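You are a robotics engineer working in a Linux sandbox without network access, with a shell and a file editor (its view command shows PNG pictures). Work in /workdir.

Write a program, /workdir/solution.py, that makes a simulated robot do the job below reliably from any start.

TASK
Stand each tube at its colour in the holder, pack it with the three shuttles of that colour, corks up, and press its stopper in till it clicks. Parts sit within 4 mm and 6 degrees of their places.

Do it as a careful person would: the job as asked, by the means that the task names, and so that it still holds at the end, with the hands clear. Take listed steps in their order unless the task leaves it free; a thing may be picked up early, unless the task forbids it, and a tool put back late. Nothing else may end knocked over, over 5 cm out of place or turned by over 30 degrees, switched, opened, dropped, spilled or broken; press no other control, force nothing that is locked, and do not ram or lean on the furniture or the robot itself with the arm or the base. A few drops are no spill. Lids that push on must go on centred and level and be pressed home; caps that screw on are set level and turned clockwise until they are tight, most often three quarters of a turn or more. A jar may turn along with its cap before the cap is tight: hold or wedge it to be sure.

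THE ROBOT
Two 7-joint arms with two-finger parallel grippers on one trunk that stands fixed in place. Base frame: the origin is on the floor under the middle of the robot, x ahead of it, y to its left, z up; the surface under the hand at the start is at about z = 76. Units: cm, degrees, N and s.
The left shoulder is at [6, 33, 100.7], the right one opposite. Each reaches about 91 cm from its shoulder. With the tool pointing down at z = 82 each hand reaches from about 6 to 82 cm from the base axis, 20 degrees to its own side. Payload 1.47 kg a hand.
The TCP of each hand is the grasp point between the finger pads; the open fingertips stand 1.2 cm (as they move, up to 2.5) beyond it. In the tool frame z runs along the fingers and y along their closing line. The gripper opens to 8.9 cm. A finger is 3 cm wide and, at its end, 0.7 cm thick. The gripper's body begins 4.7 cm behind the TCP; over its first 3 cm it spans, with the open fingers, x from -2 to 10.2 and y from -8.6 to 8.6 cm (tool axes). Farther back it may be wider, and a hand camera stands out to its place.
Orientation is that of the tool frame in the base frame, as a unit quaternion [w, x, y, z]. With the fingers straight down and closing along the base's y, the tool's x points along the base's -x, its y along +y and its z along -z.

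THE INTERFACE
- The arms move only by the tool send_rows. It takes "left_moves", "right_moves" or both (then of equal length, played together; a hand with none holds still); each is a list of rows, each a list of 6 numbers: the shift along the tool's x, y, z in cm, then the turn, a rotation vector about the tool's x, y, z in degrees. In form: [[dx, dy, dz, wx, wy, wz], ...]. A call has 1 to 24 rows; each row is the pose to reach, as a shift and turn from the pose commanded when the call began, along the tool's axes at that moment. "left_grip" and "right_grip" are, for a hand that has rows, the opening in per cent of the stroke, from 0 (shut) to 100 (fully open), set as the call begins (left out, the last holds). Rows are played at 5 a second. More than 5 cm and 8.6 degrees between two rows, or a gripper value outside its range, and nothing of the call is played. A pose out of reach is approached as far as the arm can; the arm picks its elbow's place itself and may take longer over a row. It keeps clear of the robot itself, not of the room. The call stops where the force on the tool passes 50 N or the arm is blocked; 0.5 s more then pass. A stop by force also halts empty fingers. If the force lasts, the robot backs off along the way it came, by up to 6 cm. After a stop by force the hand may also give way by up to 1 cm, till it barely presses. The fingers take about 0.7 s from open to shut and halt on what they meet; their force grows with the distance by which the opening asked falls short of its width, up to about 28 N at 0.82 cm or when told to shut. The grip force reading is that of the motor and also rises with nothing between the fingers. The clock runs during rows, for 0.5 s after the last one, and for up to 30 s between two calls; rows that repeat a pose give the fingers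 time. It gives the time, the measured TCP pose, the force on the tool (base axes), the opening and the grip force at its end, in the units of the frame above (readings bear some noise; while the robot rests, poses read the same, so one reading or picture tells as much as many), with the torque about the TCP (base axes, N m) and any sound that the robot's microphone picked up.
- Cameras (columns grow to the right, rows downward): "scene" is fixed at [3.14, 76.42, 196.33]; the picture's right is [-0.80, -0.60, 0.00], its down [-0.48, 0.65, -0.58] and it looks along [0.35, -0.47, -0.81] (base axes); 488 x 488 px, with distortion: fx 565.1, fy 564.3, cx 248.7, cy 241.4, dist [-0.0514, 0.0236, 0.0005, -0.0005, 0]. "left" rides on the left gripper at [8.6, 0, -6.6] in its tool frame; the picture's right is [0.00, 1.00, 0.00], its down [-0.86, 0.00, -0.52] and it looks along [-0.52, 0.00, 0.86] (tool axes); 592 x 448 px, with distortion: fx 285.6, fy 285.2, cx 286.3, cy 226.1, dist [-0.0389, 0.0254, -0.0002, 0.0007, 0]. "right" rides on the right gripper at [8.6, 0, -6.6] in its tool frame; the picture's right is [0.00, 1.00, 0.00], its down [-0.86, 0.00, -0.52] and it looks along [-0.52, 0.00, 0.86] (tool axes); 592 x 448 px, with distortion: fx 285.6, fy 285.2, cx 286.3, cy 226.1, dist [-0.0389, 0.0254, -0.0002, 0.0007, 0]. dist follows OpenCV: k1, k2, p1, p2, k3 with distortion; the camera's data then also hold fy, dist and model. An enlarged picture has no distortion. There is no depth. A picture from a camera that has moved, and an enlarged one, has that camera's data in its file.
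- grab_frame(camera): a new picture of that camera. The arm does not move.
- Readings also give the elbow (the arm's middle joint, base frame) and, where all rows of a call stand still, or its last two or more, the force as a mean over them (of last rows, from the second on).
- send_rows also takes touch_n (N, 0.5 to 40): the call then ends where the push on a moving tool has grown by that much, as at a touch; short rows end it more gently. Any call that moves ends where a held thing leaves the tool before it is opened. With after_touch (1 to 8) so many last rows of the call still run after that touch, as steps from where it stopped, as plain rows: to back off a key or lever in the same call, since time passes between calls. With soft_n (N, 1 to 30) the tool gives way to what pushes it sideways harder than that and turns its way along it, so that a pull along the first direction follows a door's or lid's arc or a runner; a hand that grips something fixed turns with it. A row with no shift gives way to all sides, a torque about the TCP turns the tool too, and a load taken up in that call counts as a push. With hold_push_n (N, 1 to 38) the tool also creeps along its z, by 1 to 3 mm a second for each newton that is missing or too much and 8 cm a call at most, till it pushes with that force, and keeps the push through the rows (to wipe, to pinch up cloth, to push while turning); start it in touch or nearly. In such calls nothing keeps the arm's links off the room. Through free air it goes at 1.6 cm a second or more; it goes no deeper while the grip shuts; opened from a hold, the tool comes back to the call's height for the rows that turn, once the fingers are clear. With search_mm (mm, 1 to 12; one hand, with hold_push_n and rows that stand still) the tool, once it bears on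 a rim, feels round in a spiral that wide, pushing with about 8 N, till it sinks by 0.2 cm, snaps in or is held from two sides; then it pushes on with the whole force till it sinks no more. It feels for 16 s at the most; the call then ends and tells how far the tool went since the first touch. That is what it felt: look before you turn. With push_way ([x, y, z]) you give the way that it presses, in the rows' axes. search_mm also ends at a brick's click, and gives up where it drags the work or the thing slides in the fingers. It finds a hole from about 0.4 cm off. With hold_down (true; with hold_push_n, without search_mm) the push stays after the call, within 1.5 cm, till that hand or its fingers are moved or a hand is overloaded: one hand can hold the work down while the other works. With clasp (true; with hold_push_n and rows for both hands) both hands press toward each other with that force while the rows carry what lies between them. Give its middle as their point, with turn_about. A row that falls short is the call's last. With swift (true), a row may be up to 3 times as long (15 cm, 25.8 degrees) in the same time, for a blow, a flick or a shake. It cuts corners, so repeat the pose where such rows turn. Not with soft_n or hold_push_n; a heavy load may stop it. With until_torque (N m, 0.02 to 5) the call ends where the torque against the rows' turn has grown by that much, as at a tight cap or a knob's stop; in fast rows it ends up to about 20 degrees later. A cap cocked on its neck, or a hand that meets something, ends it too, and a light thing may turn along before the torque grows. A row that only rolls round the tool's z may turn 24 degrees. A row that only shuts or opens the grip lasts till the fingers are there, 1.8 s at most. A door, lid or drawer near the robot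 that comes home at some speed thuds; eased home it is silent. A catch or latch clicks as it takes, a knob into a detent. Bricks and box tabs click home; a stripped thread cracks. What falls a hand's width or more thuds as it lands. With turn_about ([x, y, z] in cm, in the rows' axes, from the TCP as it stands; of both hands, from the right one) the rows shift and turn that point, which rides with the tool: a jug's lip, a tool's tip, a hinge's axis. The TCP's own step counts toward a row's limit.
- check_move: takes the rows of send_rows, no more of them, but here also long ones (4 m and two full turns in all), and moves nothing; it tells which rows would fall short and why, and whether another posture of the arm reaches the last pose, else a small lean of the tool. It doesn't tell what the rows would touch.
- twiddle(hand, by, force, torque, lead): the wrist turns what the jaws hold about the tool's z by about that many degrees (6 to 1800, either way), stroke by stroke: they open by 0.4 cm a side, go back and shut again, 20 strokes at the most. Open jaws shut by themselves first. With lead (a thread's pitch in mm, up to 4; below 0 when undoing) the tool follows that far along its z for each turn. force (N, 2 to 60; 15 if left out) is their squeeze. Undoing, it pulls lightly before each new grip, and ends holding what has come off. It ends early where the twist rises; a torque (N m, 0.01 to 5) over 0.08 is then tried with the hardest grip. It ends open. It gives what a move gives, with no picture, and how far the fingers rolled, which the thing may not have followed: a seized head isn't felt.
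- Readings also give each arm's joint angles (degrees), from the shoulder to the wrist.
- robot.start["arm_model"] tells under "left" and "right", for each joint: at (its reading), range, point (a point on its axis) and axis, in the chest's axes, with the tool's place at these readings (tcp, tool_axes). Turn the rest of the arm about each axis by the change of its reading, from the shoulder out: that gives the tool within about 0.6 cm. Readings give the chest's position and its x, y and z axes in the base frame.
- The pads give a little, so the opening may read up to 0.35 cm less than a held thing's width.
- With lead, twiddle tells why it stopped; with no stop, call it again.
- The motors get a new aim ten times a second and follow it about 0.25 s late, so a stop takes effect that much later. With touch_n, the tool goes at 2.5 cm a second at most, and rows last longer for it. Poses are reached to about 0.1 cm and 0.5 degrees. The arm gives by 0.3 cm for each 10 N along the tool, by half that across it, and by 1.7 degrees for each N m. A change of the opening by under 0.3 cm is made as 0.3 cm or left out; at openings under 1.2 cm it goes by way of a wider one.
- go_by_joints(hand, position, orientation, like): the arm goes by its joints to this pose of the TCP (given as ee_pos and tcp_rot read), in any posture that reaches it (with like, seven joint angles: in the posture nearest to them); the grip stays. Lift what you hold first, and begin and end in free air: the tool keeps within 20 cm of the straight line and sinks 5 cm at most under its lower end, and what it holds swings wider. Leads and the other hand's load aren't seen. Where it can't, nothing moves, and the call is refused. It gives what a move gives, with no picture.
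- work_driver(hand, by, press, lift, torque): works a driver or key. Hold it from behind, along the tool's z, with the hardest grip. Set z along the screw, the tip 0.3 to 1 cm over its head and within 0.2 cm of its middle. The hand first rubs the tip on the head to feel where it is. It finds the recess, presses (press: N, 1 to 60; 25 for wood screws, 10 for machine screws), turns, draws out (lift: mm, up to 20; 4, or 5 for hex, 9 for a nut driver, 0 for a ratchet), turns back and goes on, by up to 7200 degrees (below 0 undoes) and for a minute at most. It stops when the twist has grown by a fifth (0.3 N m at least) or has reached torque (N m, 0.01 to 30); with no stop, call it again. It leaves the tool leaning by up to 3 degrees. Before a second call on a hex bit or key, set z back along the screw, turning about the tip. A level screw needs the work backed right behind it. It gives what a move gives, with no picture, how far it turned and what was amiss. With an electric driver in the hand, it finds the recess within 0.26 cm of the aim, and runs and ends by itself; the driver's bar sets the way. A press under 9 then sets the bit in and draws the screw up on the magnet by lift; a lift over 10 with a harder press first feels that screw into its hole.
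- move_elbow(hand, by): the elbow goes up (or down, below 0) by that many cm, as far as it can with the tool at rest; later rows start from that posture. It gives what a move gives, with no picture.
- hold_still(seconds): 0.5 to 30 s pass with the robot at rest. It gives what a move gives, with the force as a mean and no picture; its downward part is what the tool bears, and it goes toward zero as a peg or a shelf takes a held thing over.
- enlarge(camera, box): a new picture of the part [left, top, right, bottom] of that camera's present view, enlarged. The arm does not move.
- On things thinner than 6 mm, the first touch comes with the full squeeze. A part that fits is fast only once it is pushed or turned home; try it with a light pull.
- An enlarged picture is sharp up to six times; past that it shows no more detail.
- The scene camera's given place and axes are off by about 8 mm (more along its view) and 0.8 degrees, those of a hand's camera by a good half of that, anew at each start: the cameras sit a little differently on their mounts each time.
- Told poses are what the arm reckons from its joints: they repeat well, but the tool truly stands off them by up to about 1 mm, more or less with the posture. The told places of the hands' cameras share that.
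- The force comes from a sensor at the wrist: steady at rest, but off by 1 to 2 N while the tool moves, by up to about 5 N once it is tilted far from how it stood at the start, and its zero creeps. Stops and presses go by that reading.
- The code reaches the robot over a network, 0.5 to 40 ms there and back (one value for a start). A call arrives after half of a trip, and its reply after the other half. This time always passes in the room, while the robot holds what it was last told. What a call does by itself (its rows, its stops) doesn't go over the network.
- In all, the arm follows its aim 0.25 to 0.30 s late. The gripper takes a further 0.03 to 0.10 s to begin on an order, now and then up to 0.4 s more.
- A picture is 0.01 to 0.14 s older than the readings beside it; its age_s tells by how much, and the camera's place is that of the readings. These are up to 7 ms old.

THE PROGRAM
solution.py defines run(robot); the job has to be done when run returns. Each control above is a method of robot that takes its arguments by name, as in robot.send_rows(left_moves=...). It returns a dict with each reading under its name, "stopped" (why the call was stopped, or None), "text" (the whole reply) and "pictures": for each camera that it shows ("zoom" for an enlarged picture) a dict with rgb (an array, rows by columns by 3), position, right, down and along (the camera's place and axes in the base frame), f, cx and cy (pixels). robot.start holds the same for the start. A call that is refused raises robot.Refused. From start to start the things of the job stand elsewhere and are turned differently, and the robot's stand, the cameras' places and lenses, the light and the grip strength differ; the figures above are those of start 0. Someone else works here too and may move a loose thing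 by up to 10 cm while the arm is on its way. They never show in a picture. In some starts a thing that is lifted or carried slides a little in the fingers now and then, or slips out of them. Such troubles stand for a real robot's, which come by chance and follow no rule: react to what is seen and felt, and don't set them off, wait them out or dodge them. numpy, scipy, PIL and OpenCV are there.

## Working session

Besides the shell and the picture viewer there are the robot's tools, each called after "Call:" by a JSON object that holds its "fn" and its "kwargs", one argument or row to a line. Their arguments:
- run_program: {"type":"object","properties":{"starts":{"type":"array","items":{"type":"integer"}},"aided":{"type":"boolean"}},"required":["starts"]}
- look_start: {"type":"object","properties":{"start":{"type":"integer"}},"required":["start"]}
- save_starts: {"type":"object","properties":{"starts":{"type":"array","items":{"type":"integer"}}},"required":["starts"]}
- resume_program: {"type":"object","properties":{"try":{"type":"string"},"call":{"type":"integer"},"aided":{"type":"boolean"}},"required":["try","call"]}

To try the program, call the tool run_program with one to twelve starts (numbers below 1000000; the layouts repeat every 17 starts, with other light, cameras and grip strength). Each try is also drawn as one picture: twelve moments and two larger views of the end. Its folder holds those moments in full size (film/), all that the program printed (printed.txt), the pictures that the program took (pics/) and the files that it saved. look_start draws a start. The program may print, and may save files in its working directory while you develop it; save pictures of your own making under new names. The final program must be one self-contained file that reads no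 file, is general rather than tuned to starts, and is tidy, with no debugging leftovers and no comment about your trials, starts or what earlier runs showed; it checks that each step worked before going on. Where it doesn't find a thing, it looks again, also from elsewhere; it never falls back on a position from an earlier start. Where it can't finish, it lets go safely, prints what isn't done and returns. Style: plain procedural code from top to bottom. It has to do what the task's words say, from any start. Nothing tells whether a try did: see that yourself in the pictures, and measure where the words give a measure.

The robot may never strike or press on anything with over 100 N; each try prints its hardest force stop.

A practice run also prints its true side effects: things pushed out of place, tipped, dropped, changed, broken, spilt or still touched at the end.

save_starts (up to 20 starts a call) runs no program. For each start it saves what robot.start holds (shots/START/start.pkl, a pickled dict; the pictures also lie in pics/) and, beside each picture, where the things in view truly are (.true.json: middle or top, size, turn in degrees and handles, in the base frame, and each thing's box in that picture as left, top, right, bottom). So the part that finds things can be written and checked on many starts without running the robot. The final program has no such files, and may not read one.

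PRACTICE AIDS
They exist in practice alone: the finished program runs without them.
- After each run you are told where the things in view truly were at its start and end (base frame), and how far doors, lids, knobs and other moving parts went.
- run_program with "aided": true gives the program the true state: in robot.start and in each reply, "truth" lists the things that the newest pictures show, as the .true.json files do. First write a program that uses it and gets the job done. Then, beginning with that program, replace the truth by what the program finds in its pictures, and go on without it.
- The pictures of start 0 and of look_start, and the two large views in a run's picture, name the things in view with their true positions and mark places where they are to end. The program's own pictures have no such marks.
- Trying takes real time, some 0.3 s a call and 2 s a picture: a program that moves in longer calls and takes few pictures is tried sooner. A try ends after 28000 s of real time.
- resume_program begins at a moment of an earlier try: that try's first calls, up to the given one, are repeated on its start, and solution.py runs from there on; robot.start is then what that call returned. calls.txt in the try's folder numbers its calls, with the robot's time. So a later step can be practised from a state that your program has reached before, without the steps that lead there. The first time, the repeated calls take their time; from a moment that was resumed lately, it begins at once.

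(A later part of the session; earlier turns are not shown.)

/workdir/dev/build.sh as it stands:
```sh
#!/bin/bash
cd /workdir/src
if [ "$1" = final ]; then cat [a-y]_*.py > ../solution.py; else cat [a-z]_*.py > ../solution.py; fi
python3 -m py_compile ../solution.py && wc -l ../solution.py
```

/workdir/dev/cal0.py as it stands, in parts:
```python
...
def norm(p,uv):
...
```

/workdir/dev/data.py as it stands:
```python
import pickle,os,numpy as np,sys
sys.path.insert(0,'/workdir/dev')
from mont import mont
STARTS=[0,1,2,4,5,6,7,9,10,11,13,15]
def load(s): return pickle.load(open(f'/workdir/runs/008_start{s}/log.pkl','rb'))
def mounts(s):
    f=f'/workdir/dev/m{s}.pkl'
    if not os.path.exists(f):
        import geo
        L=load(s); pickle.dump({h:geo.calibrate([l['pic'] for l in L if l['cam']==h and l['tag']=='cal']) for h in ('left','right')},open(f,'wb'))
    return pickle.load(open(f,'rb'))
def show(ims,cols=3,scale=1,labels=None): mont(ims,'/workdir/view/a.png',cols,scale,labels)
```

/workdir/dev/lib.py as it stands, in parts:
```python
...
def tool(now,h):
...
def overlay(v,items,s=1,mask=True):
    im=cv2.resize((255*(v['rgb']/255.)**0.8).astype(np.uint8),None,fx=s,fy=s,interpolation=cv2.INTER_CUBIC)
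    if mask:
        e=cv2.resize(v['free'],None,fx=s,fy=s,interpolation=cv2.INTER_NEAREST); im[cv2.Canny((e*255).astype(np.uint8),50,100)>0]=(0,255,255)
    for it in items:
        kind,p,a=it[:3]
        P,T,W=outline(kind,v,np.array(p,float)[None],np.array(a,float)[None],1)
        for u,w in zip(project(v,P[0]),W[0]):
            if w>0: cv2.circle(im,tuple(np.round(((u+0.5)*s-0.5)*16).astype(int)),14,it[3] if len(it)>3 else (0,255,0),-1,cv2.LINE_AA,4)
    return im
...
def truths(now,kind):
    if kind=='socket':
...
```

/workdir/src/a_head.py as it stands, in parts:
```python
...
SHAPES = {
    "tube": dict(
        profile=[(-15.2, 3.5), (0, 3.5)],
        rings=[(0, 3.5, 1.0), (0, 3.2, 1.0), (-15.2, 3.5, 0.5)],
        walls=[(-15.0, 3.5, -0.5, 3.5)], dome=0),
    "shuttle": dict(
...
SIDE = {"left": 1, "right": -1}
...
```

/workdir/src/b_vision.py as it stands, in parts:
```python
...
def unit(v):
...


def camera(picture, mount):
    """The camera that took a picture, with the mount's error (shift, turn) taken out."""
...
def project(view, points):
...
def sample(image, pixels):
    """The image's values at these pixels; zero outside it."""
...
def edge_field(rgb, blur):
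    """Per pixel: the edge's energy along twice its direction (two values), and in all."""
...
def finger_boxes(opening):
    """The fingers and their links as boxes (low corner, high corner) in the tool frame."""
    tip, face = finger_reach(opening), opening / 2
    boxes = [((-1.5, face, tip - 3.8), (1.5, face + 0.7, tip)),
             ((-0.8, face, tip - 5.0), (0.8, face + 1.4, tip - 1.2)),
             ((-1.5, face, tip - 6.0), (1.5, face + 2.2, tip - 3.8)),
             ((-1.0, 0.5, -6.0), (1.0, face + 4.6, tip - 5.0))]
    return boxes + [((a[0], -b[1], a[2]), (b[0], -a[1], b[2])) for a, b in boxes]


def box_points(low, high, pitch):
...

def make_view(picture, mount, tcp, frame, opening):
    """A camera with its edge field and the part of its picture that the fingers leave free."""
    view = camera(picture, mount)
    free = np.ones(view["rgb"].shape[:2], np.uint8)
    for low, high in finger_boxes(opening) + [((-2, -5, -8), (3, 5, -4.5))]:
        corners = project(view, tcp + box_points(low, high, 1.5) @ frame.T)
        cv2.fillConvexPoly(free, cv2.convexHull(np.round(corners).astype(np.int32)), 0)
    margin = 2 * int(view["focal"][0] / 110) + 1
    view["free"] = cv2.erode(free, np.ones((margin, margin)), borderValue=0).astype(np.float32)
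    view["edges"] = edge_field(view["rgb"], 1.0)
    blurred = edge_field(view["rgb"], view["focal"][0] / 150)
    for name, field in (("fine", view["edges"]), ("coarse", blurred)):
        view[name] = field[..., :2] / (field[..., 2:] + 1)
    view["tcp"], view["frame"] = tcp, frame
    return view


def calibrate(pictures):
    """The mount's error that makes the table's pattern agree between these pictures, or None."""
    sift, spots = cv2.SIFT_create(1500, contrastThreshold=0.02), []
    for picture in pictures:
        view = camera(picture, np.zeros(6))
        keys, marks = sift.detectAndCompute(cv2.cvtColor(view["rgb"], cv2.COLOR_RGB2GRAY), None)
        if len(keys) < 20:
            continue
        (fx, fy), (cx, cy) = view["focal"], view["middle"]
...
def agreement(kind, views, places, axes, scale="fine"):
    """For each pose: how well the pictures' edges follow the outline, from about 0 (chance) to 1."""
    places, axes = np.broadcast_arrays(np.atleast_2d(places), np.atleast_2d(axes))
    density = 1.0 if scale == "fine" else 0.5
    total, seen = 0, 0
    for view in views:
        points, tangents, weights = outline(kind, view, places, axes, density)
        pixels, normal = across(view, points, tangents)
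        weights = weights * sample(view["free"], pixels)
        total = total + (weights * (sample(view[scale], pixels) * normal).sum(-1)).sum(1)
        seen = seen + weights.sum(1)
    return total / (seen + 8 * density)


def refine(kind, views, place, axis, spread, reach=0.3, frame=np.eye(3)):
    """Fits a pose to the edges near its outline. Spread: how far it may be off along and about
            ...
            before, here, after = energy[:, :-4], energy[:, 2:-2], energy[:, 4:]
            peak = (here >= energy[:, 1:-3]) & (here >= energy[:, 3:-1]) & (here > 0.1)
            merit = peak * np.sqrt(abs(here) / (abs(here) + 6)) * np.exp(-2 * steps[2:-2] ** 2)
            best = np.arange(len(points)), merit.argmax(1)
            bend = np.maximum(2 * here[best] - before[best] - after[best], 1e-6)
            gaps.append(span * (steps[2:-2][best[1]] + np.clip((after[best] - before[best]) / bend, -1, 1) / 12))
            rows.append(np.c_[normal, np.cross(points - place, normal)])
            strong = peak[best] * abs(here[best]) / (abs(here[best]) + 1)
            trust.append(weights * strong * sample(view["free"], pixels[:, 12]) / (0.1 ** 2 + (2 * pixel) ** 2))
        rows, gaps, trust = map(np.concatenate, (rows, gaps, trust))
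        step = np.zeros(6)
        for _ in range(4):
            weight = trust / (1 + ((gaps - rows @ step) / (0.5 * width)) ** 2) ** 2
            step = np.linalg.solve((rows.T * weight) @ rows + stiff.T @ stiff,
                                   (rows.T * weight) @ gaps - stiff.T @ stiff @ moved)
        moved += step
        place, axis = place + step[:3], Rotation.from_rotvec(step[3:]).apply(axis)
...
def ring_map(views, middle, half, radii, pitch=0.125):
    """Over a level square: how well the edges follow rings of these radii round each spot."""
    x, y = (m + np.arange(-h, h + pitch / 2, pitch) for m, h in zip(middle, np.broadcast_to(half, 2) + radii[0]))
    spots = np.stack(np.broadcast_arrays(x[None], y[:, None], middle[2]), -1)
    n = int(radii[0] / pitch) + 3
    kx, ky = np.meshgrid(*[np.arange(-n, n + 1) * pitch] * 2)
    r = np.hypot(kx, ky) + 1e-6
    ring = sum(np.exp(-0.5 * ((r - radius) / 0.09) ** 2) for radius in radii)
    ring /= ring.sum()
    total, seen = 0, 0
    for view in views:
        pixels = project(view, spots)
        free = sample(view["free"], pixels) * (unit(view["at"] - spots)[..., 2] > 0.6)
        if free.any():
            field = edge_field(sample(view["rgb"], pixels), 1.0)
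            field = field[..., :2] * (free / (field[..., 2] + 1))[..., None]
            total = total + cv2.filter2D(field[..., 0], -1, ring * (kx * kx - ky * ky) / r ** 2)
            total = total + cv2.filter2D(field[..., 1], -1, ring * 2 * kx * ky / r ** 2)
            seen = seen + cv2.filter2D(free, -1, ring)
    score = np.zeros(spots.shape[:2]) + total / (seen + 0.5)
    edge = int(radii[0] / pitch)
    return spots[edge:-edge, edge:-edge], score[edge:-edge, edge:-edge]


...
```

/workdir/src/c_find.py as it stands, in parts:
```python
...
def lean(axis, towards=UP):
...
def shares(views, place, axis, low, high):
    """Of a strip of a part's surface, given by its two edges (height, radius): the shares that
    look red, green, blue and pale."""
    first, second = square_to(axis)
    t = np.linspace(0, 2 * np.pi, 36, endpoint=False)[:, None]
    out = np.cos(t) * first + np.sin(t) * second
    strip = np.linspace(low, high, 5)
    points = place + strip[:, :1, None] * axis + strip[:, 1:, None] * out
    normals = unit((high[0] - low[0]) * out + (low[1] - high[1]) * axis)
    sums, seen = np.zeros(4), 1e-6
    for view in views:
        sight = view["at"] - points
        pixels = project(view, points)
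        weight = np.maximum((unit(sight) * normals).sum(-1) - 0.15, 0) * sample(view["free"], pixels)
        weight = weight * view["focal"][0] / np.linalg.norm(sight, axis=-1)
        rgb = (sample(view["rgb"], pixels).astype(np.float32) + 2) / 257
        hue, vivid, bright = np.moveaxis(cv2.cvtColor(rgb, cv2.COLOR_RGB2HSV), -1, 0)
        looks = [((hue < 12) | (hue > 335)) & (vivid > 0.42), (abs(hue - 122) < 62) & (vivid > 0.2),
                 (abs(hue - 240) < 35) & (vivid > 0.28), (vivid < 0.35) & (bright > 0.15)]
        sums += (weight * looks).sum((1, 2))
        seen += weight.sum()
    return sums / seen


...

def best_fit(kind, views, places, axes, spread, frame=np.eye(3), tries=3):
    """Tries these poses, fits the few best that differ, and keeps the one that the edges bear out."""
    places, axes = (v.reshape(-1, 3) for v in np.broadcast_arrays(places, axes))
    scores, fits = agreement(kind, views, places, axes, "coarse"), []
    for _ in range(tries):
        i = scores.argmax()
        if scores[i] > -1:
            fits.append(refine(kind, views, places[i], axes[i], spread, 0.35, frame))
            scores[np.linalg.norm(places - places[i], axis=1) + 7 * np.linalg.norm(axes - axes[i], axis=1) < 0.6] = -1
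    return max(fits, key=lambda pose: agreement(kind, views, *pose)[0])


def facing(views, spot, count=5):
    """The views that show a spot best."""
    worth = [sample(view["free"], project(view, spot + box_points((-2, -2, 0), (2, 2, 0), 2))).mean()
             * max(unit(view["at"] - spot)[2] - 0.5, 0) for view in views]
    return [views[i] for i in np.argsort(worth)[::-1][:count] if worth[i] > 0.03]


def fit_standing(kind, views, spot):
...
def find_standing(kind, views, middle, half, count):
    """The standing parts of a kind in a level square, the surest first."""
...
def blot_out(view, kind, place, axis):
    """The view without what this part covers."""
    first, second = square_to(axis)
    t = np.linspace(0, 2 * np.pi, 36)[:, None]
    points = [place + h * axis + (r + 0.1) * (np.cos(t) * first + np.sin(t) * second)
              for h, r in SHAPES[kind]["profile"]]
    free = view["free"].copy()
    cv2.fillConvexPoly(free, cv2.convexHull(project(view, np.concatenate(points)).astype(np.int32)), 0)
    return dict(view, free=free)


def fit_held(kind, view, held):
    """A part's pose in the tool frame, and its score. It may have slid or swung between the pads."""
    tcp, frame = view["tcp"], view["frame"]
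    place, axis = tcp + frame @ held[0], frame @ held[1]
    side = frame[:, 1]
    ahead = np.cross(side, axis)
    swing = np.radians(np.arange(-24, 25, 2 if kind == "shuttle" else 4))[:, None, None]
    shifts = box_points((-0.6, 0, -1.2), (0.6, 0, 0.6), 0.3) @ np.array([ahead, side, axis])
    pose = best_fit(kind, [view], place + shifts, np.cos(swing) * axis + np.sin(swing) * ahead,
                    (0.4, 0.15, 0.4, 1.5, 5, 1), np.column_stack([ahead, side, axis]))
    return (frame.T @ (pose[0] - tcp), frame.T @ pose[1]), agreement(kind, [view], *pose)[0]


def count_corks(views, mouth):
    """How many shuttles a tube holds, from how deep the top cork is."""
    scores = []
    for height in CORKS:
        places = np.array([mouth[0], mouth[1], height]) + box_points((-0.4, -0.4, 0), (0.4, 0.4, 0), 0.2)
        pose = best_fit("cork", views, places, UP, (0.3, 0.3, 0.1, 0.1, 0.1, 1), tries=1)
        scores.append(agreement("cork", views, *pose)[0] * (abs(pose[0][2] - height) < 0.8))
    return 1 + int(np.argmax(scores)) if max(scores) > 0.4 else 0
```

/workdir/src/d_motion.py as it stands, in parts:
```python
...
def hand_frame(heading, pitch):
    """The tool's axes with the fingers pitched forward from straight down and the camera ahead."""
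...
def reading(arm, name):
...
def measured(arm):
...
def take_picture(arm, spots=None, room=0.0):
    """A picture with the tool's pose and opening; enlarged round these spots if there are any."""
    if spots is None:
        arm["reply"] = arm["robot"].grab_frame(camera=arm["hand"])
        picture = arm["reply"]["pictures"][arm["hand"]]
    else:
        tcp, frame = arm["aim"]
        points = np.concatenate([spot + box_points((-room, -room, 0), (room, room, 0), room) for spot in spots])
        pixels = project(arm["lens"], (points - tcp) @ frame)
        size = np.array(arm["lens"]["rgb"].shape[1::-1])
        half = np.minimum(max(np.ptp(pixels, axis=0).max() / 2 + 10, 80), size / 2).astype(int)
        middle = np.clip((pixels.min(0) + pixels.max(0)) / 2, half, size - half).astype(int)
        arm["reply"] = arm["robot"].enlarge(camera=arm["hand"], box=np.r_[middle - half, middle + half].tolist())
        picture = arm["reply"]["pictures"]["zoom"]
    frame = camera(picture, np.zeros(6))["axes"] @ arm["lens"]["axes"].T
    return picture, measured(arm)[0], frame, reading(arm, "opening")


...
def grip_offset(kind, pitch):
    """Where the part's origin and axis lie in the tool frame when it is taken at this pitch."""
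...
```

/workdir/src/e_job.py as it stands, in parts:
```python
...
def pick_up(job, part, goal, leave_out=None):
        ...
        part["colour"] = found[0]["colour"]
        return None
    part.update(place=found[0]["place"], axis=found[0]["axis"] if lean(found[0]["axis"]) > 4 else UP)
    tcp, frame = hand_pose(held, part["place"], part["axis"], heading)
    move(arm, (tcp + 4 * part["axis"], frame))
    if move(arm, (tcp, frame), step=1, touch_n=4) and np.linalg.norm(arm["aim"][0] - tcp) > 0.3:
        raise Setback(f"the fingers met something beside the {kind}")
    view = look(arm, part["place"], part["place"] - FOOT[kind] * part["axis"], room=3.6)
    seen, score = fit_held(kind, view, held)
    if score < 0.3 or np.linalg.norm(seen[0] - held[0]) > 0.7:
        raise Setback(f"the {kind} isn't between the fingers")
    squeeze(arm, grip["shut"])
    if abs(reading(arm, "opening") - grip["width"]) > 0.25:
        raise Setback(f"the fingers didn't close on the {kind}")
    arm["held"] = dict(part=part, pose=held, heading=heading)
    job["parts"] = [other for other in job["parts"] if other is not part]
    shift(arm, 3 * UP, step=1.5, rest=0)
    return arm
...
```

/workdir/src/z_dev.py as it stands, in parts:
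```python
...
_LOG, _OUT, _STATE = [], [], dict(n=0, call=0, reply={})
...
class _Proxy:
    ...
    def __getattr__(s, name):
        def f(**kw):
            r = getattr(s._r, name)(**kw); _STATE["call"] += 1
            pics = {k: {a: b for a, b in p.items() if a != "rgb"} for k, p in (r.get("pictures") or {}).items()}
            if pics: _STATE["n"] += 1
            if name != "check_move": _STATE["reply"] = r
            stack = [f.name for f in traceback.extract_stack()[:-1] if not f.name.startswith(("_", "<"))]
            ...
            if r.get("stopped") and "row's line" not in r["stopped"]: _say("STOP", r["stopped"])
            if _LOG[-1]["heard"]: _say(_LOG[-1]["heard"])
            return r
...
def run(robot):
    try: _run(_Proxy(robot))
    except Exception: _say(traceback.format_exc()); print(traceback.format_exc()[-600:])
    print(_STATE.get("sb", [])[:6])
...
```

```bash
cd /workdir/src; python3 - <<'E'
import pickle
L=pickle.load(open('../runs/009_start0/log.pkl','rb'))['log']
print([k for k in L[-1]['now']], L[-1]['pics'].keys(), L[0]['now'].keys())
s=open('d_motion.py').read()
s=s.replace('''        arm["reply"] = arm["robot"].grab_frame(camera=arm["hand"])
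        picture = arm["reply"]["pictures"][arm["hand"]]
''','''        picture = arm["robot"].grab_frame(camera=arm["hand"])["pictures"][arm["hand"]]
''')
s=s.replace('''        arm["reply"] = arm["robot"].enlarge(camera=arm["hand"], box=np.r_[middle - half, middle + half].tolist())
        picture = arm["reply"]["pictures"]["zoom"]
    frame = camera(picture, np.zeros(6))["axes"] @ arm["lens"]["axes"].T
    return picture, measured(arm)[0], frame, reading(arm, "opening")
''','''        box = np.r_[middle - half, middle + half].tolist()
        picture = arm["robot"].enlarge(camera=arm["hand"], box=box)["pictures"]["zoom"]
    frame = camera(picture, np.zeros(6))["axes"] @ arm["lens"]["axes"].T
    return picture, picture["position"] - frame @ arm["lens"]["at"], frame, reading(arm, "opening")
''')
open('d_motion.py','w').write(s)
s=open('z_dev.py').read()
s=s.replace('''if name != "check_move": _STATE["reply"] = r''','''if "time" in r: _STATE["reply"] = r''').replace("print(traceback.format_exc()[-600:])","print(traceback.format_exc()[-120:])")
open('z_dev.py','w').write(s)
E
../dev/build.sh
```

```text
['stopped', 'taken', 'truth'] dict_keys(['left']) dict_keys(['stopped', 'time', 'left_ee_pos', 'left_tcp_rot', 'left_contact_force', 'left_torque', 'left_opening', 'left_gripper_force', 'left_joint angles', 'left_elbow', 'right_ee_pos', 'right_tcp_rot', 'right_contact_force', 'right_torque', 'right_opening', 'right_gripper_force', 'right_joint angles', 'right_elbow', "left joints allow a turn about the tool's z of", 'chest position', 'chest axes', 'truth'])
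955 ../solution.py
```

Call:
{"fn": "run_program", "kwargs": {
  "starts": [0],
  "aided": true
}}

```text
start 0: the program ran to its end; ended at 265 s after 167 calls; force stops 0; side effects: none; picture: runs/010_start0/film.png
truly, at the start (base frame, cm): tube holder middle [54.4, 13.9, 77.8], turned 166.0 degrees; short green tube middle [58.8, 31.8, 84.4], turned -88.0 degrees; green-band shuttle middle [51.8, -11.7, 81.1], turned 86.0 degrees; green-band shuttle middle [58.6, -27.8, 81.1], turned 86.0 degrees; green-band shuttle middle [66.9, -20.5, 81.1], turned 86.0 degrees; short blue tube middle [58.1, 54.5, 84.4], turned 178.0 degrees; blue-band shuttle middle [51.3, -19.5, 81.1], turned 86.0 degrees; blue-band shuttle middle [59.6, -12.2, 81.1], turned 86.0 degrees; blue-band shuttle middle [66.6, -30.1, 81.1], turned 99.0 degrees; short red tube middle [58.5, 41.3, 84.4], turned -88.0 degrees; red-band shuttle middle [46.0, -30.1, 80.8], turned 112.0 degrees; red-band shuttle middle [59.1, -20.0, 81.1], turned 86.0 degrees; red-band shuttle middle [67.4, -12.7, 81.1], turned 86.0 degrees; white tube stopper middle [46.1, 55.5, 77.9], turned 176.0 degrees; white tube stopper middle [49.8, 41.0, 78.0], turned 92.0 degrees; white tube stopper middle [47.0, 28.3, 78.0], turned -107.0 degrees
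truly, at the end (base frame, cm): tube holder middle [54.4, 13.9, 77.8], turned 166.0 degrees; short green tube middle [75.2, 33.1, 79.5], turned -87.0 degrees; green-band shuttle middle [51.8, -11.7, 81.1], turned 86.0 degrees; green-band shuttle middle [58.6, -27.8, 81.1], turned 86.0 degrees; green-band shuttle middle [66.9, -20.5, 81.1], turned 86.0 degrees; short blue tube middle [58.1, 54.5, 84.4], turned 178.0 degrees; blue-band shuttle middle [51.3, -19.5, 81.1], turned 86.0 degrees; blue-band shuttle middle [59.6, -12.2, 81.1], turned 86.0 degrees; blue-band shuttle middle [66.6, -30.1, 81.1], turned 99.0 degrees; short red tube middle [45.3, 16.1, 84.8], turned -170.0 degrees; red-band shuttle middle [46.0, -30.1, 80.8], turned 112.0 degrees; red-band shuttle middle [59.1, -20.0, 81.1], turned 86.0 degrees; red-band shuttle middle [67.4, -12.7, 81.1], turned 86.0 degrees; white tube stopper middle [46.1, 55.5, 77.9], turned 176.0 degrees; white tube stopper middle [49.8, 41.0, 78.0], turned 92.0 degrees; white tube stopper middle [47.0, 28.3, 78.0], turned -107.0 degrees
not done: stand_tube green the socket isn't where it was
["the tube isn't between the fingers", "the part kept catching on the socket's e", "the socket isn't where it was"]
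```

```bash
cd /workdir; grep -v "^      <" runs/010_start0/out.txt | cut -c1-190; cat > dev/rl.py <<'E'
from lib import *
import glob
class Run:
    def __init__(s,name):
        s.dir=glob.glob(f'/workdir/runs/{name}')[0]; d=pickle.load(open(s.dir+'/log.pkl','rb')); s.log=d['log']; s.start=d['start']
        s.X=dict(zip(('left','right'),d['mounts'] or [])); s.shots={}; now=s.start
        s.files=sorted(f for f in glob.glob(s.dir+'/pics/*.png') if not os.path.basename(f).startswith('000'))
        for l in s.log:
            if 'now' not in l: continue
            if 'time' in l['now']: now=l['now']
            if l['pics']: s.shots[l['n']]=dict(l,now=dict(now,truth=l['now'].get('truth',[])),cam=l['kw']['camera'])
    def pic(s,n):
        l=s.shots[n]; p=dict(list(l['pics'].values())[0]); p['rgb']=np.ascontiguousarray(cv2.imread(s.files[n-1])[...,::-1]); return p
    def view(s,n):
        l=s.shots[n]; h=l['cam']; p=s.pic(n)
        if not hasattr(s,'lens'):
            import json; s.lens={}
            for g in SIDE:
                q=json.load(open(f'{s.dir}/pics/000_{g}.json')); A=np.column_stack([q['right'],q['down'],q['along']]); t,R,_=tool(s.start,g); s.lens[g]=(R.T@(q['position']-t),R.T@A)
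        R=camera(p,np.zeros(6))['axes']@s.lens[h][1].T
        return make_view(p,s.X[h],p['position']-R@s.lens[h][0],R,l['now'][h+'_opening'])
    def fns(s,name): return [l for l in s.log if l.get('fn')==name]
    def truth(s,n,kind): return truths(s.shots[n]['now'],kind)
if __name__=='__main__':
    r=Run(sys.argv[1]); idx=eval(sys.argv[2]); ims=[]
    for n in idx:
        v=r.view(n); it=[]
        for l in r.fns('fit_held'):
            if l['n']==n: (p,a),sc=l['res']; it.append((l['args'][0],v['tcp']+v['frame']@p,v['frame']@a))
        im=overlay(v,it); k=float(sys.argv[4])/max(im.shape); ims.append(cv2.resize(im,None,fx=k,fy=k,interpolation=cv2.INTER_AREA))
    show(ims,int(sys.argv[3]),1,[f"{n} {r.shots[n]['stack'][-3]}" for n in idx])
E
ls runs/010_start0/pics | tail -4
```

```text
[4 t12 p0] >> clear_hands
[4 t12 p0] >> survey
[15 t24 p5] calibrate -> [ 0.29  0.31  0.65  0.   -0.01  0.01]
[26 t38 p10] calibrate -> [ 0.24 -0.34  0.45  0.01  0.   -0.  ]
[26 t38 p10] world 18.0s {'green': array([63.68, 11.78, 79.6 ]), 'red': array([45.25, 16.15, 79.59]), 'blue': array([54.5 , 13.98, 79.6 ])} 
[26 t38 p10] >> stand_tube red
[26 t38 p10] >> pick_up <tube red [58.47 41.45 92.04] lean 0.2 s0.74> [45.25 16.15 92.4 ]
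[26 t38 p10] plan_grip -> [left, [[ 0.38  0.   -0.71], [ 0.47  0.   -0.88]], 59.15]
[33 t63 p13] fit_held tube -> [[[ 0.15  0.17 -0.76], [ 0.47  0.   -0.89]], 0.75]
[38 t71 p14] fit_held tube -> [[[ 0.01  0.1  -0.56], [ 0.54 -0.01 -0.84]], 0.71]
[40 t74 p15] fit_held tube -> [[[ 0.01  0.1  -0.55], [ 0.54 -0.   -0.84]], 0.70]
[41 t75 p15] line_up socket -> [45.23 16.27 79.59]
[45 t80 p16] fit_held tube -> [[[ 0.2   0.11 -0.94], [ 0.46 -0.   -0.89]], 0.76]
[47 t83 p17] fit_held tube -> [[[ 0.2   0.12 -0.94], [ 0.47 -0.   -0.89]], 0.75]
[48 t84 p17] line_up socket -> [45.23 16.27 79.59]
[49 t86 p17] lower_in socket -> [[45.23 16.27 79.59], 2.52]
[52 t90 p18] >> stand_tube green
[52 t90 p18] >> pick_up <tube green [58.77 31.97 92.01] lean 0.1 s0.83> [63.68 11.78 92.4 ]
[52 t90 p18] plan_grip -> [left, [[ 0.38  0.   -0.71], [ 0.47  0.   -0.88]], -1.11]
[59 t97 p21] fit_held tube -> [[[ 0.    0.05 -0.14], [ 0.64 -0.   -0.77]], 0.30]
[59 t97 p21] SETBACK the tube isn't between the fingers
[59 t97 p21] >> clear_hands
[61 t101 p21] >> survey
[83 t124 p31] world 15.4s {'green': array([63.71, 11.82, 79.6 ]), 'red': array([45.23, 16.27, 79.59]), 'blue': array([54.5 , 14.04, 79.6 ])} 
[83 t124 p31] >> stand_tube green
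[83 t124 p31] >> pick_up <tube green [58.78 31.99 91.98] lean 0.3 s0.77> [63.71 11.82 92.4 ]
[83 t124 p31] plan_grip -> [left, [[ 0.38  0.   -0.71], [ 0.47  0.   -0.88]], -1.10]
[90 t146 p34] fit_held tube -> [[[ 0.52  0.16 -1.12], [ 0.48  0.01 -0.88]], 0.37]
[94 t152 p35] fit_held tube -> [[[ 0.18  0.09 -0.43], [ 0.62 -0.   -0.78]], 0.58]
[96 t153 p36] fit_held tube -> [[[ 0.19  0.1  -0.58], [ 0.52 -0.01 -0.86]], 0.75]
[98 t154 p37] fit_held tube -> [[[ 0.2   0.1  -0.58], [ 0.52 -0.01 -0.86]], 0.71]
[100 t157 p38] fit_held tube -> [[[ 0.2   0.1  -0.58], [ 0.52 -0.01 -0.86]], 0.68]
[101 t158 p38] line_up socket -> [63.72 11.78 79.6 ]
[105 t163 p39] fit_held tube -> [[[ 0.22  0.1  -0.6 ], [ 0.52 -0.01 -0.86]], 0.71]
[107 t166 p40] fit_held tube -> [[[ 0.22  0.1  -0.6 ], [ 0.52 -0.01 -0.85]], 0.70]
[108 t167 p40] line_up socket -> [63.77 11.73 79.59]
[112 t172 p41] fit_held tube -> [[[ 0.24  0.1  -0.63], [ 0.52 -0.01 -0.85]], 0.73]
[114 t175 p42] fit_held tube -> [[[ 0.24  0.11 -0.63], [ 0.52 -0.01 -0.85]], 0.69]
[115 t176 p42] line_up socket -> [63.71 11.79 79.59]
[119 t180 p43] fit_held tube -> [[[ 0.25  0.1  -0.66], [ 0.52 -0.01 -0.85]], 0.69]
[121 t183 p44] fit_held tube -> [[[ 0.25  0.1  -0.66], [ 0.52 -0.01 -0.85]], 0.69]
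[122 t184 p44] line_up socket -> [63.69 11.78 79.59]
[124 t187 p44] SETBACK the part kept catching on the socket's edge
[124 t187 p44] >> clear_hands
[128 t198 p44] >> survey
[150 t223 p54] world 15.9s {'green': array([63.68, 11.68, 79.6 ]), 'red': array([45.23, 16.27, 79.59]), 'blue': array([54.47, 13.9 , 79.59])} 
[150 t223 p54] >> stand_tube green
[150 t223 p54] >> pick_up <tube green [59.29 32.21 92.  ] lean 0.3 s0.75> [63.68 11.68 92.4 ]
[150 t223 p54] plan_grip -> [left, [[ 0.38  0.   -0.71], [ 0.47  0.   -0.88]], -0.85]
[157 t247 p57] fit_held tube -> [[[ 0.47  0.12 -0.61], [ 0.5   0.   -0.87]], 0.67]
[161 t252 p58] fit_held tube -> [[[ 0.65  0.09 -0.48], [ 0.78 -0.   -0.63]], 0.58]
[163 t254 p59] fit_held tube -> [[[ 0.83  0.11 -1.04], [ 0.72 -0.   -0.69]], 0.67]
[163 t254 p59] SETBACK the socket isn't where it was
[163 t254 p59] >> clear_hands
188_zoom.json
188_zoom.png
191_zoom.json
191_zoom.png
```

```bash
cd /workdir/dev; python3 rl.py 010_start0 "[13,14,15,16,21,34,35,37,38,57,58,59]" 4 420; python3 - <<'E'
from rl import *
r=Run('010_start0')
for n in (13,14,15,16,17,21,34,35,36,37,38,57,58,59):
    v=r.view(n); T=r.truth(n,'tube'); t=min(T,key=lambda t:np.linalg.norm(t['p']-v['tcp']))
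    print(n,v['tcp'],t['centre'],t['tilt'],t['foot_top_z'],r.shots[n]['now']['left_opening'],r.shots[n]['now']['left_gripper_force'])
E
```

```text
13 [58.48 41.63 91.26] [58.5, 41.3, 84.4] 0 [76.8, 92.0] 8.45 0.0
14 [ 38.04  19.5  110.45] [37.9, 19.3, 103.6] 0 [96.0, 111.2] 6.8 5.6
15 [45.74 16.44 95.18] [46.0, 16.1, 88.3] 5 [80.4, 96.3] 6.8 5.8
16 [ 38.33  19.56 110.8 ] [38.6, 19.2, 104.2] 5 [96.2, 112.2] 6.8 5.7
17 [45.55 16.44 94.74] [45.3, 16.3, 88.1] 0 [80.5, 95.8] 6.8 5.8
21 [58.82 32.17 91.24] [58.8, 31.8, 84.4] 0 [76.8, 92.0] 8.48 0.2
34 [58.86 32.11 91.19] [58.8, 31.8, 84.4] 0 [76.8, 92.0] 8.45 0.1
35 [ 56.35  14.8  110.49] [56.3, 14.5, 103.7] 0 [96.1, 111.3] 6.86 8.0
36 [ 56.58  14.93 110.87] [57.6, 14.3, 104.2] 10 [96.1, 112.3] 6.86 8.4
37 [ 56.53  14.83 110.63] [56.8, 14.5, 103.9] 3 [96.1, 111.6] 6.86 7.7
38 [64.02 12.04 95.05] [64.3, 11.7, 88.3] 3 [80.5, 96.0] 6.86 8.0
57 [59.17 32.28 91.14] [59.3, 32.0, 84.4] 0 [76.8, 92.0] 8.48 0.1
58 [ 56.14  14.63 110.38] [56.2, 14.3, 103.6] 0 [96.0, 111.2] 6.86 7.4
59 [ 56.22  14.9  110.44] [58.8, 13.7, 104.3] 23 [95.9, 112.7] 6.86 7.0
```

View /workdir/view/a.png

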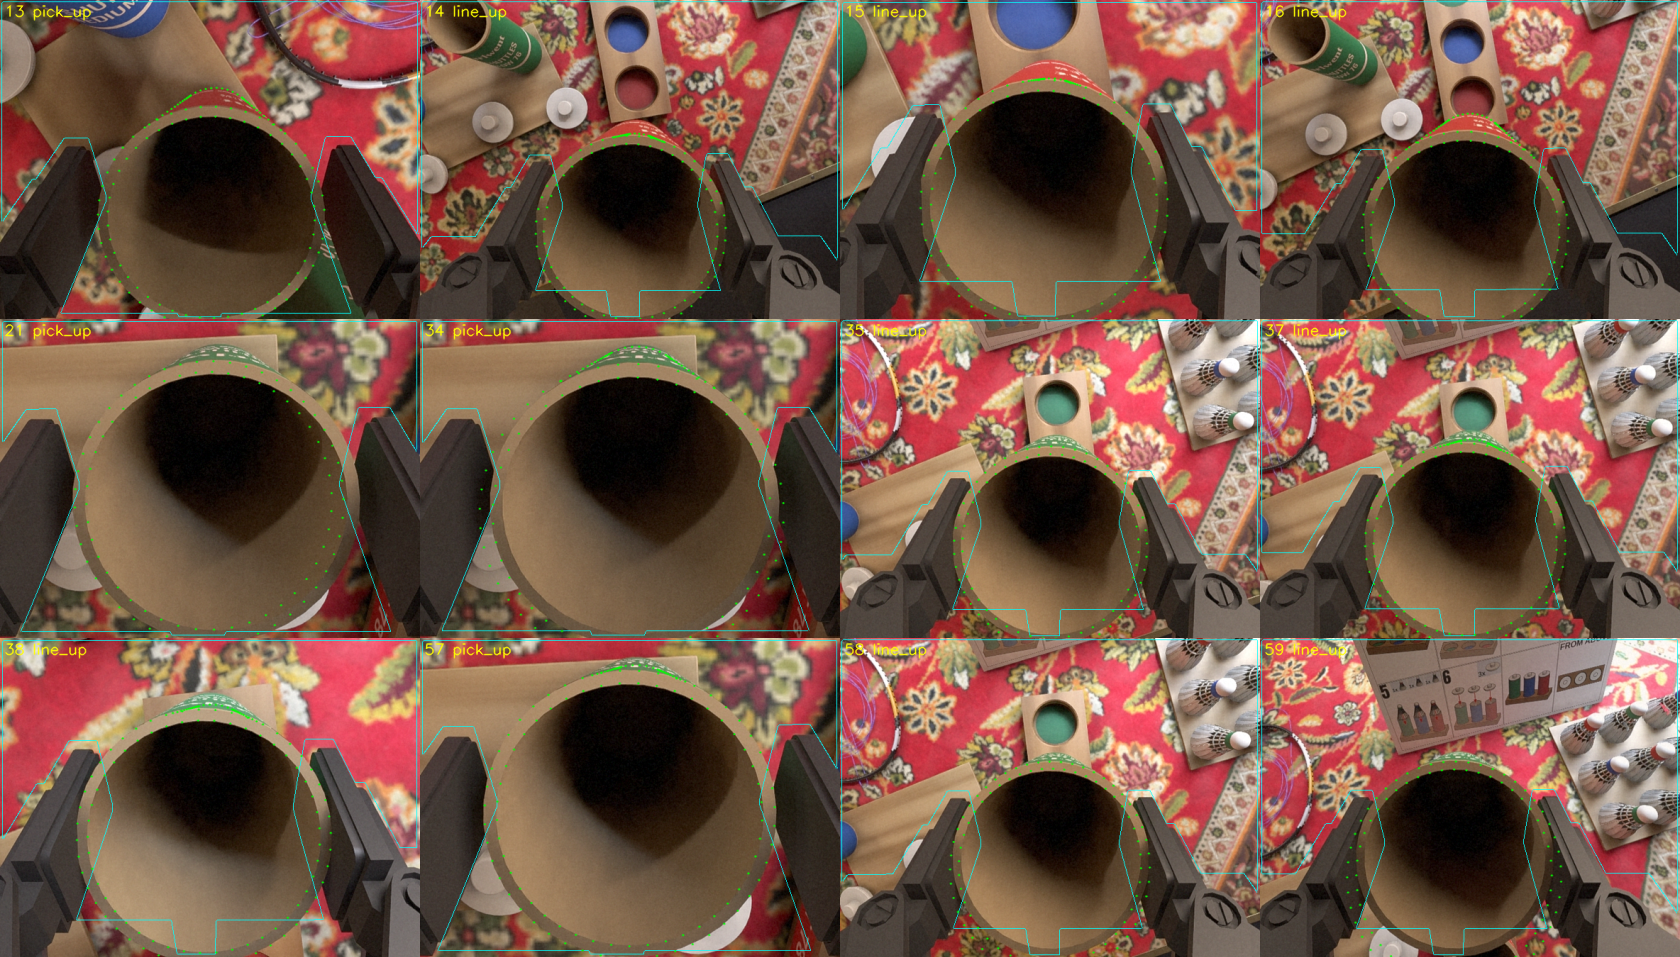

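```bash
cd /workdir/src; python3 - <<'E'
s=open('b_vision.py').read()
a=s.index('def make_view'); b=s.index('def calibrate')
s=s[:a]+'''def make_view(picture, mount, tcp, frame, opening):
    """A camera with its edge fields and, per pixel, how far it sees before the hand is in the way."""
    view = dict(camera(picture, mount), tcp=tcp, frame=frame)
    sees = np.full(view["rgb"].shape[:2], 200, np.float32)
    slices = []
    for low, high in finger_boxes(opening) + [((-2, -5, -5.5), (3, 5, -4.5))]:
        for z in np.linspace(low[2], high[2], 7)[:-1]:
            points = tcp + box_points((*low[:2], z), (*high[:2], z + (high[2] - low[2]) / 6), 1.5) @ frame.T
            slices.append((np.linalg.norm(points - view["at"], axis=1).min(), project(view, points)))
    for distance, pixels in sorted(slices, key=lambda piece: -piece[0]):
        cv2.fillConvexPoly(sees, cv2.convexHull(np.round(pixels).astype(np.int32)), float(distance + 0.4))
    margin = 2 * int(view["focal"][0] / 110) + 1
    view["sees"] = cv2.erode(sees, np.ones((margin, margin)), borderValue=0)
    view["edges"] = edge_field(view["rgb"], 1.0)
    blurred = edge_field(view["rgb"], view["focal"][0] / 150)
    for name, field in (("fine", view["edges"]), ("coarse", blurred)):
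        view[name] = field[..., :2] / (field[..., 2:] + 1)
    return view


def in_sight(view, points, pixels):
    return sample(view["sees"], pixels) > np.linalg.norm(points - view["at"], axis=-1)


'''+s[b:]
s=s.replace('((-1.0, 0.5, -6.0), (1.0, face + 4.6, tip - 5.0))','((-1.0, face, -6.0), (1.0, face + 4.6, tip - 5.0))')
s=s.replace('weights * sample(view["free"], pixels)','weights * in_sight(view, points, pixels)')
s=s.replace('strong * sample(view["free"], pixels[:, 12])','strong * in_sight(view, points, pixels[:, 12])')
s=s.replace('''free = sample(view["free"], pixels) * (unit(view["at"] - spots)[..., 2] > 0.6)''','''free = np.float32(in_sight(view, spots, pixels) & (unit(view["at"] - spots)[..., 2] > 0.6))''')
open('b_vision.py','w').write(s)
s=open('c_find.py').read()
s=s.replace('* sample(view["free"], pixels)','* in_sight(view, points, pixels)')
s=s.replace('''    worth = [sample(view["free"], project(view, spot + box_points((-2, -2, 0), (2, 2, 0), 2))).mean()
             * max(unit(view["at"] - spot)[2] - 0.5, 0) for view in views]''','''    patch = spot + box_points((-2, -2, 0), (2, 2, 0), 2)
    worth = [in_sight(view, patch, project(view, patch)).mean() * max(unit(view["at"] - spot)[2] - 0.5, 0)
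             for view in views]''')
s=s.replace('''    free = view["free"].copy()
    cv2.fillConvexPoly(free, cv2.convexHull(project(view, np.concatenate(points)).astype(np.int32)), 0)
    return dict(view, free=free)''','''    sees = view["sees"].copy()
    cv2.fillConvexPoly(sees, cv2.convexHull(project(view, np.concatenate(points)).astype(np.int32)), 0)
    return dict(view, sees=sees)''')
a=s.index('def best_fit'); b=s.index('def facing')
s=s[:a]+'''def best_fit(kind, views, places, axes, spread, frame=np.eye(3), tries=3):
    """Tries these poses, fits the few best that differ, and gives the fit that the edges bear out best."""
    places, axes = (v.reshape(-1, 3) for v in np.broadcast_arrays(places, axes))
    scores, fits = agreement(kind, views, places, axes, "coarse"), []
    for _ in range(min(tries, len(scores))):
        i = scores.argmax()
        fits.append(refine(kind, views, places[i], axes[i], spread, 0.3, frame))
        scores[np.linalg.norm(places - places[i], axis=1) + 5 * np.linalg.norm(axes - axes[i], axis=1) < 0.4] = -1
    place, axis = max(fits, key=lambda pose: agreement(kind, views, *pose)[0])
    if kind != "tube":
        return place, axis
    # The rim's two edges are easily taken for one another.
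    places = place + box_points((-0.4, -0.4, -0.6), (0.4, 0.4, 0.6), 0.2)
    for i in np.argsort(-agreement(kind, views, places, axis, "coarse"))[:3]:
        fits.append(refine(kind, views, places[i], axis, spread, 0.15, frame))
    return max(fits, key=lambda pose: agreement(kind, views, *pose)[0])


'''+s[b:]
a=s.index('def fit_held'); b=s.index('def count_corks')
s=s[:a]+'''def fit_held(kind, view, held, swing=24):
    """A part's pose in the tool frame, and its score. It may have slid or swung between the pads."""
    tcp, frame = view["tcp"], view["frame"]
    place, axis = tcp + frame @ held[0], frame @ held[1]
    own = np.column_stack([np.cross(frame[:, 1], axis), frame[:, 1], axis])
    angles = np.radians(np.arange(-swing, swing + 1, 3))[:, None, None]
    shifts = box_points((-0.6, 0, -1.2), (0.6, 0, 0.6), 0.3) @ own.T
    spread = (0.4, 0.15, 0.4, 1.5, 1 + swing / 6, 1)
    fits = [refine(kind, [view], place, axis, spread, 0.15, own),
            best_fit(kind, [view], place + shifts[::2], axis, spread, own, 2),
            best_fit(kind, [view], place + shifts, np.cos(angles) * axis + np.sin(angles) * own[:, 0], spread, own)]
    scores = [agreement(kind, [view], *pose)[0] for pose in fits]
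    best = np.argmax(np.array(scores) - [0, 0.02, 0.04])
    return (frame.T @ (fits[best][0] - tcp), frame.T @ fits[best][1]), scores[best]


'''+s[b:]
open('c_find.py','w').write(s)
s=open('e_job.py').read()
s=s.replace("seen, score = fit_held(kind, view, held)\n    if score < 0.3 or","seen, score = fit_held(kind, view, held, 0)\n    if score < 0.3 or")
open('e_job.py','w').write(s)
E
cd ../dev; sed -i "s/e=cv2.resize(v\['free'\],None/e=cv2.resize(np.float32(v['sees']>100),None/" lib.py; cat > t10.py <<'E'
from rl import *
r=Run('010_start0'); ims=[]
def err(v,p,a,n):
    t=min(r.truth(n,'tube'),key=lambda t:np.linalg.norm(t['p']-p)); return f"err {p-7.6*a-t['centre']} lean {lean(a):.1f}/{t['tilt']}"
for a in (11,19,32,55):
    vs=[r.view(a),r.view(a+1)]; t=min(r.truth(a+1,'tube'),key=lambda t:np.linalg.norm(t['p']-vs[1]['tcp'])); t0=time.time()
    f=find_standing('tube',vs,t['p']+[0.1,0.1,0],1.5,2)[0]; print(a,err(vs[1],f['place'],f['axis'],a+1),f['score'].round(2),f['colour'],round(time.time()-t0,2))
held=grip_offset('tube',28)
for n in (13,14,15,16,17,21,34,35,36,37,38,39,57,58,59):
    v=r.view(n); t0=time.time(); (p,a),sc=fit_held('tube',v,held,0 if n in (13,21,34,57) else 24); P,A=v['tcp']+v['frame']@p,v['frame']@a
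    print(n,p,np.degrees(np.arctan2(a[0],-a[2])).round(2),a[1].round(3),sc.round(2),err(v,P,A,n),round(time.time()-t0,2))
    ims.append(cv2.resize(overlay(v,[('tube',P,A)]),(400,303),interpolation=cv2.INTER_AREA))
show(ims[:8],4)
E
python3 t10.py
```

```text
11 err [-0.    0.09  0.  ] lean 0.2/0 0.75 red 0.21
19 err [-0.03  0.15  0.01] lean 0.4/0 0.73 green 0.19
32 err [-0.02  0.16 -0.02] lean 0.3/0 0.71 green 0.2
55 err [-0.01  0.18 -0.02] lean 0.4/0 0.72 green 0.19
13 [ 0.15  0.17 -0.76] 27.68 0.003 0.76 err [0.01 0.08 0.  ] lean 0.0/0 0.25
14 [ 0.11  0.11 -0.7 ] 27.61 -0.001 0.81 err [-0.09  0.19 -0.08] lean 0.0/0 0.27
15 [ 0.1   0.12 -0.69] 28.04 0.004 0.79 err [ 0.    0.16 -0.06] lean 4.5/5 0.26
16 [ 0.2   0.12 -0.96] 27.71 -0.002 0.78 err [-0.04  0.15 -0.05] lean 4.9/5 0.26
17 [ 0.2   0.12 -0.96] 27.71 -0.001 0.76 err [-0.07  0.13 -0.02] lean 0.0/0 0.27
21 [ 0.31  0.25 -0.68] 28.01 -0.001 0.69 err [-0.01  0.13 -0.02] lean 0.0/0 0.2
34 [ 0.28  0.21 -0.74] 28.39 0.0 0.67 err [-0.1   0.09 -0.02] lean 0.0/0 0.22
35 [ 0.26  0.1  -0.7 ] 27.87 -0.003 0.72 err [-0.08  0.21 -0.07] lean 0.0/0 0.25
36 [ 0.26  0.11 -0.69] 28.05 -0.004 0.75 err [-0.01  0.13 -0.11] lean 10.2/10 0.21
37 [ 0.21  0.1  -0.59] 30.86 -0.005 0.76 err [-0.38  0.26 -0.26] lean 0.0/3 0.27
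38 [ 0.26  0.11 -0.69] 28.02 -0.005 0.71 err [-0.06  0.13 -0.12] lean 3.1/3 0.26
39 [ 0.27  0.11 -0.71] 28.09 -0.002 0.72 err [ 0.    0.11 -0.02] lean 3.1/3 0.26
57 [ 0.49  0.13 -0.67] 28.0 0.005 0.68 err [-0.02  0.18 -0.04] lean 0.0/0 0.24
58 [ 0.43  0.13 -0.61] 27.77 0.003 0.75 err [ 0.01  0.18 -0.08] lean 0.0/0 0.25
59 [ 0.4   0.12 -0.5 ] 30.65 -0.002 0.83 err [-0.26  0.25 -0.36] lean 20.4/23 0.26
```

```bash
cd /workdir/dev; cat > t11.py <<'E'
from rl import *
r=Run('010_start0')
aim=None; out=[]
for l in r.log:
    if l.get('name')=='go_by_joints' and l['kw']['hand']=='left': aim=[np.array(l['kw']['position']),hand_frame(0,20)]
    if l.get('name')=='send_rows' and 'left_moves' in l['kw'] and aim:
        row=np.array(l['kw']['left_moves'][-1]); aim=[aim[0]+aim[1]@row[:3],aim[1]@Rotation.from_rotvec(row[3:],degrees=True).as_matrix()]
        p,R,_=tool(l['now'],'left')
        if l['now']['stopped']: aim[0]=p; out.append('stop')
        else: out.append(f"{l['call']} {p-aim[0]} {Rotation.from_matrix(R@aim[1].T).as_rotvec(degrees=True)}")
print(' | '.join(out[:45]))
SHAPES['rim']=dict(SHAPES['tube'],rings=SHAPES['tube']['rings'][:2],walls=[])
held=grip_offset('tube',28); o=[]
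for n in (14,15,16,17,35,36,37,38,39,40,41,42,58,59):
    v=r.view(n); (p,a),sc=fit_held('tube',v,held); own=np.column_stack([np.cross(v['frame'][:,1],v['frame']@a),v['frame'][:,1],v['frame']@a])
    P,A=v['tcp']+v['frame']@p,v['frame']@a
    for k in range(2): P,A=refine('rim',[v],P,A,(0.4,0.15,0.4,1.5,5,1),0.1,own)
    a=v['frame'].T@A; print(n,v['frame'].T@(P-v['tcp']),np.degrees(np.arctan2(a[0],-a[2])).round(2),np.degrees(a[1]).round(2),agreement('rim',[v],P,A).round(2))
E
python3 t11.py
```

```text
5 [ 0.03  0.02 -0.04] [ 0.02  0.19 -0.11] | 7 [0.03 0.02 0.  ] [-0.    0.19 -0.09] | 9 [-0.02 -0.03 -0.02] [-0.22 -0.04  0.08] | 11 [ 0.02 -0.01 -0.06] [-0.29  0.02 -0.09] | 13 [ 0.   -0.04  0.05] [-0.02 -0.08 -0.02] | 15 [-0.04  0.08  0.04] [-0.23 -0.04 -0.04] | 27 [-0.12 -0.06  0.1 ] [-0.1  -0.03 -0.  ] | 29 [0.   0.01 0.08] [-0.1  -0.03 -0.  ] | 31 [-0.  0.  0.] [-0.13  0.08  0.16] | 32 [-0.01  0.04  0.  ] [-0.07  0.02 -0.  ] | 34 [-0.01  0.04  0.04] [-0.05  0.16  0.13] | 35 [-0.    0.03  0.  ] [-0.07  0.02 -0.  ] | 36 [ 0.04 -0.05  0.02] [0.28 0.07 0.23] | 37 [0.04 0.   0.02] [0.15 0.1  0.32] | 39 [ 0.04 -0.02  0.03] [-0.05  0.11 -0.14] | 41 [0.06 0.05 0.03] [-0.05  0.11 -0.14] | stop | 43 [-0.03  0.01  0.01] [-0.05  0.11 -0.14] | 44 [-0.02 -0.04  0.03] [-0.07  0.   -0.27] | 46 [-0.09 -0.03  0.04] [-0.02  0.09  0.19] | 48 [-0.06 -0.06  0.06] [-0.02  0.09  0.19] | stop | 50 [0.03 0.   0.02] [-0.15  0.01  0.17] | 51 [ 0.04 -0.02 -0.01] [-0.15  0.01  0.17] | 53 [0.03 0.   0.  ] [ 0.01 -0.01  0.28] | 55 [-0.03  0.07 -0.03] [ 0.12 -0.12  0.31] | 57 [0.   0.02 0.02] [ 0.08 -0.24  0.31] | 58 [-0.04  0.01 -0.01] [ 0.08 -0.24  0.31] | 60 [-0.03  0.01 -0.  ] [-0.16  0.23  0.36] | 61 [-0.09  0.01 -0.06] [-0.13 -0.04  0.09] | 62 [-0.07  0.   -0.04] [-0.   -0.15  0.  ] | 64 [-0.11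  0.01 -0.07] [-0.35 -0.05  0.04] | 66 [-0.   -0.04 -0.03] [-0.08  0.07 -0.01] | 68 [-0.    0.03  0.02] [-0.08  0.02  0.36] | 70 [0.04 0.05 0.01] [-0.29  0.05  0.29] | 72 [-0.1   0.04 -0.05] [-0.27  0.08  0.19] | 84 [-0.02  0.02 -0.04] [-0.05  0.23  0.43] | 86 [-0.01  0.04  0.  ] [-0.16  0.12  0.4 ] | 88 [-0.01 -0.   -0.02] [-0.06 -0.13  0.37] | 89 [ 0.01 -0.01 -0.03] [-0.06 -0.13  0.37] | 91 [ 0.   -0.02  0.  ] [-0.06 -0.13  0.37] | 92 [-0.04  0.02  0.02] [-0.06 -0.13  0.37] | 93 [ 0.04 -0.02  0.06] [0.1  0.02 0.25] | 95 [0.07 0.06 0.07] [-0.07  0.24  0.19] | 97 [0.01 0.03 0.02] [-0.19  0.11  0.12]
14 [ 0.08  0.11 -0.66] 28.73 -0.14 [0.82]
15 [ 0.08  0.11 -0.66] 28.82 -0.03 [0.78]
16 [ 0.18  0.11 -0.92] 28.71 -0.15 [0.8]
17 [ 0.18  0.12 -0.92] 28.77 -0.07 [0.76]
35 [ 0.23  0.1  -0.64] 29.24 -0.26 [0.71]
36 [ 0.23  0.11 -0.64] 29.41 -0.25 [0.79]
37 [ 0.23  0.11 -0.64] 29.38 -0.31 [0.75]
38 [ 0.23  0.11 -0.64] 29.48 -0.34 [0.75]
39 [ 0.24  0.11 -0.65] 29.52 -0.17 [0.73]
40 [ 0.24  0.11 -0.65] 29.61 -0.25 [0.75]
41 [ 0.26  0.11 -0.67] 29.92 -0.32 [0.75]
42 [ 0.26  0.11 -0.67] 29.96 -0.22 [0.73]
58 [ 0.41  0.12 -0.56] 29.04 0.1 [0.74]
59 [ 0.42  0.12 -0.55] 29.41 -0.09 [0.83]
```

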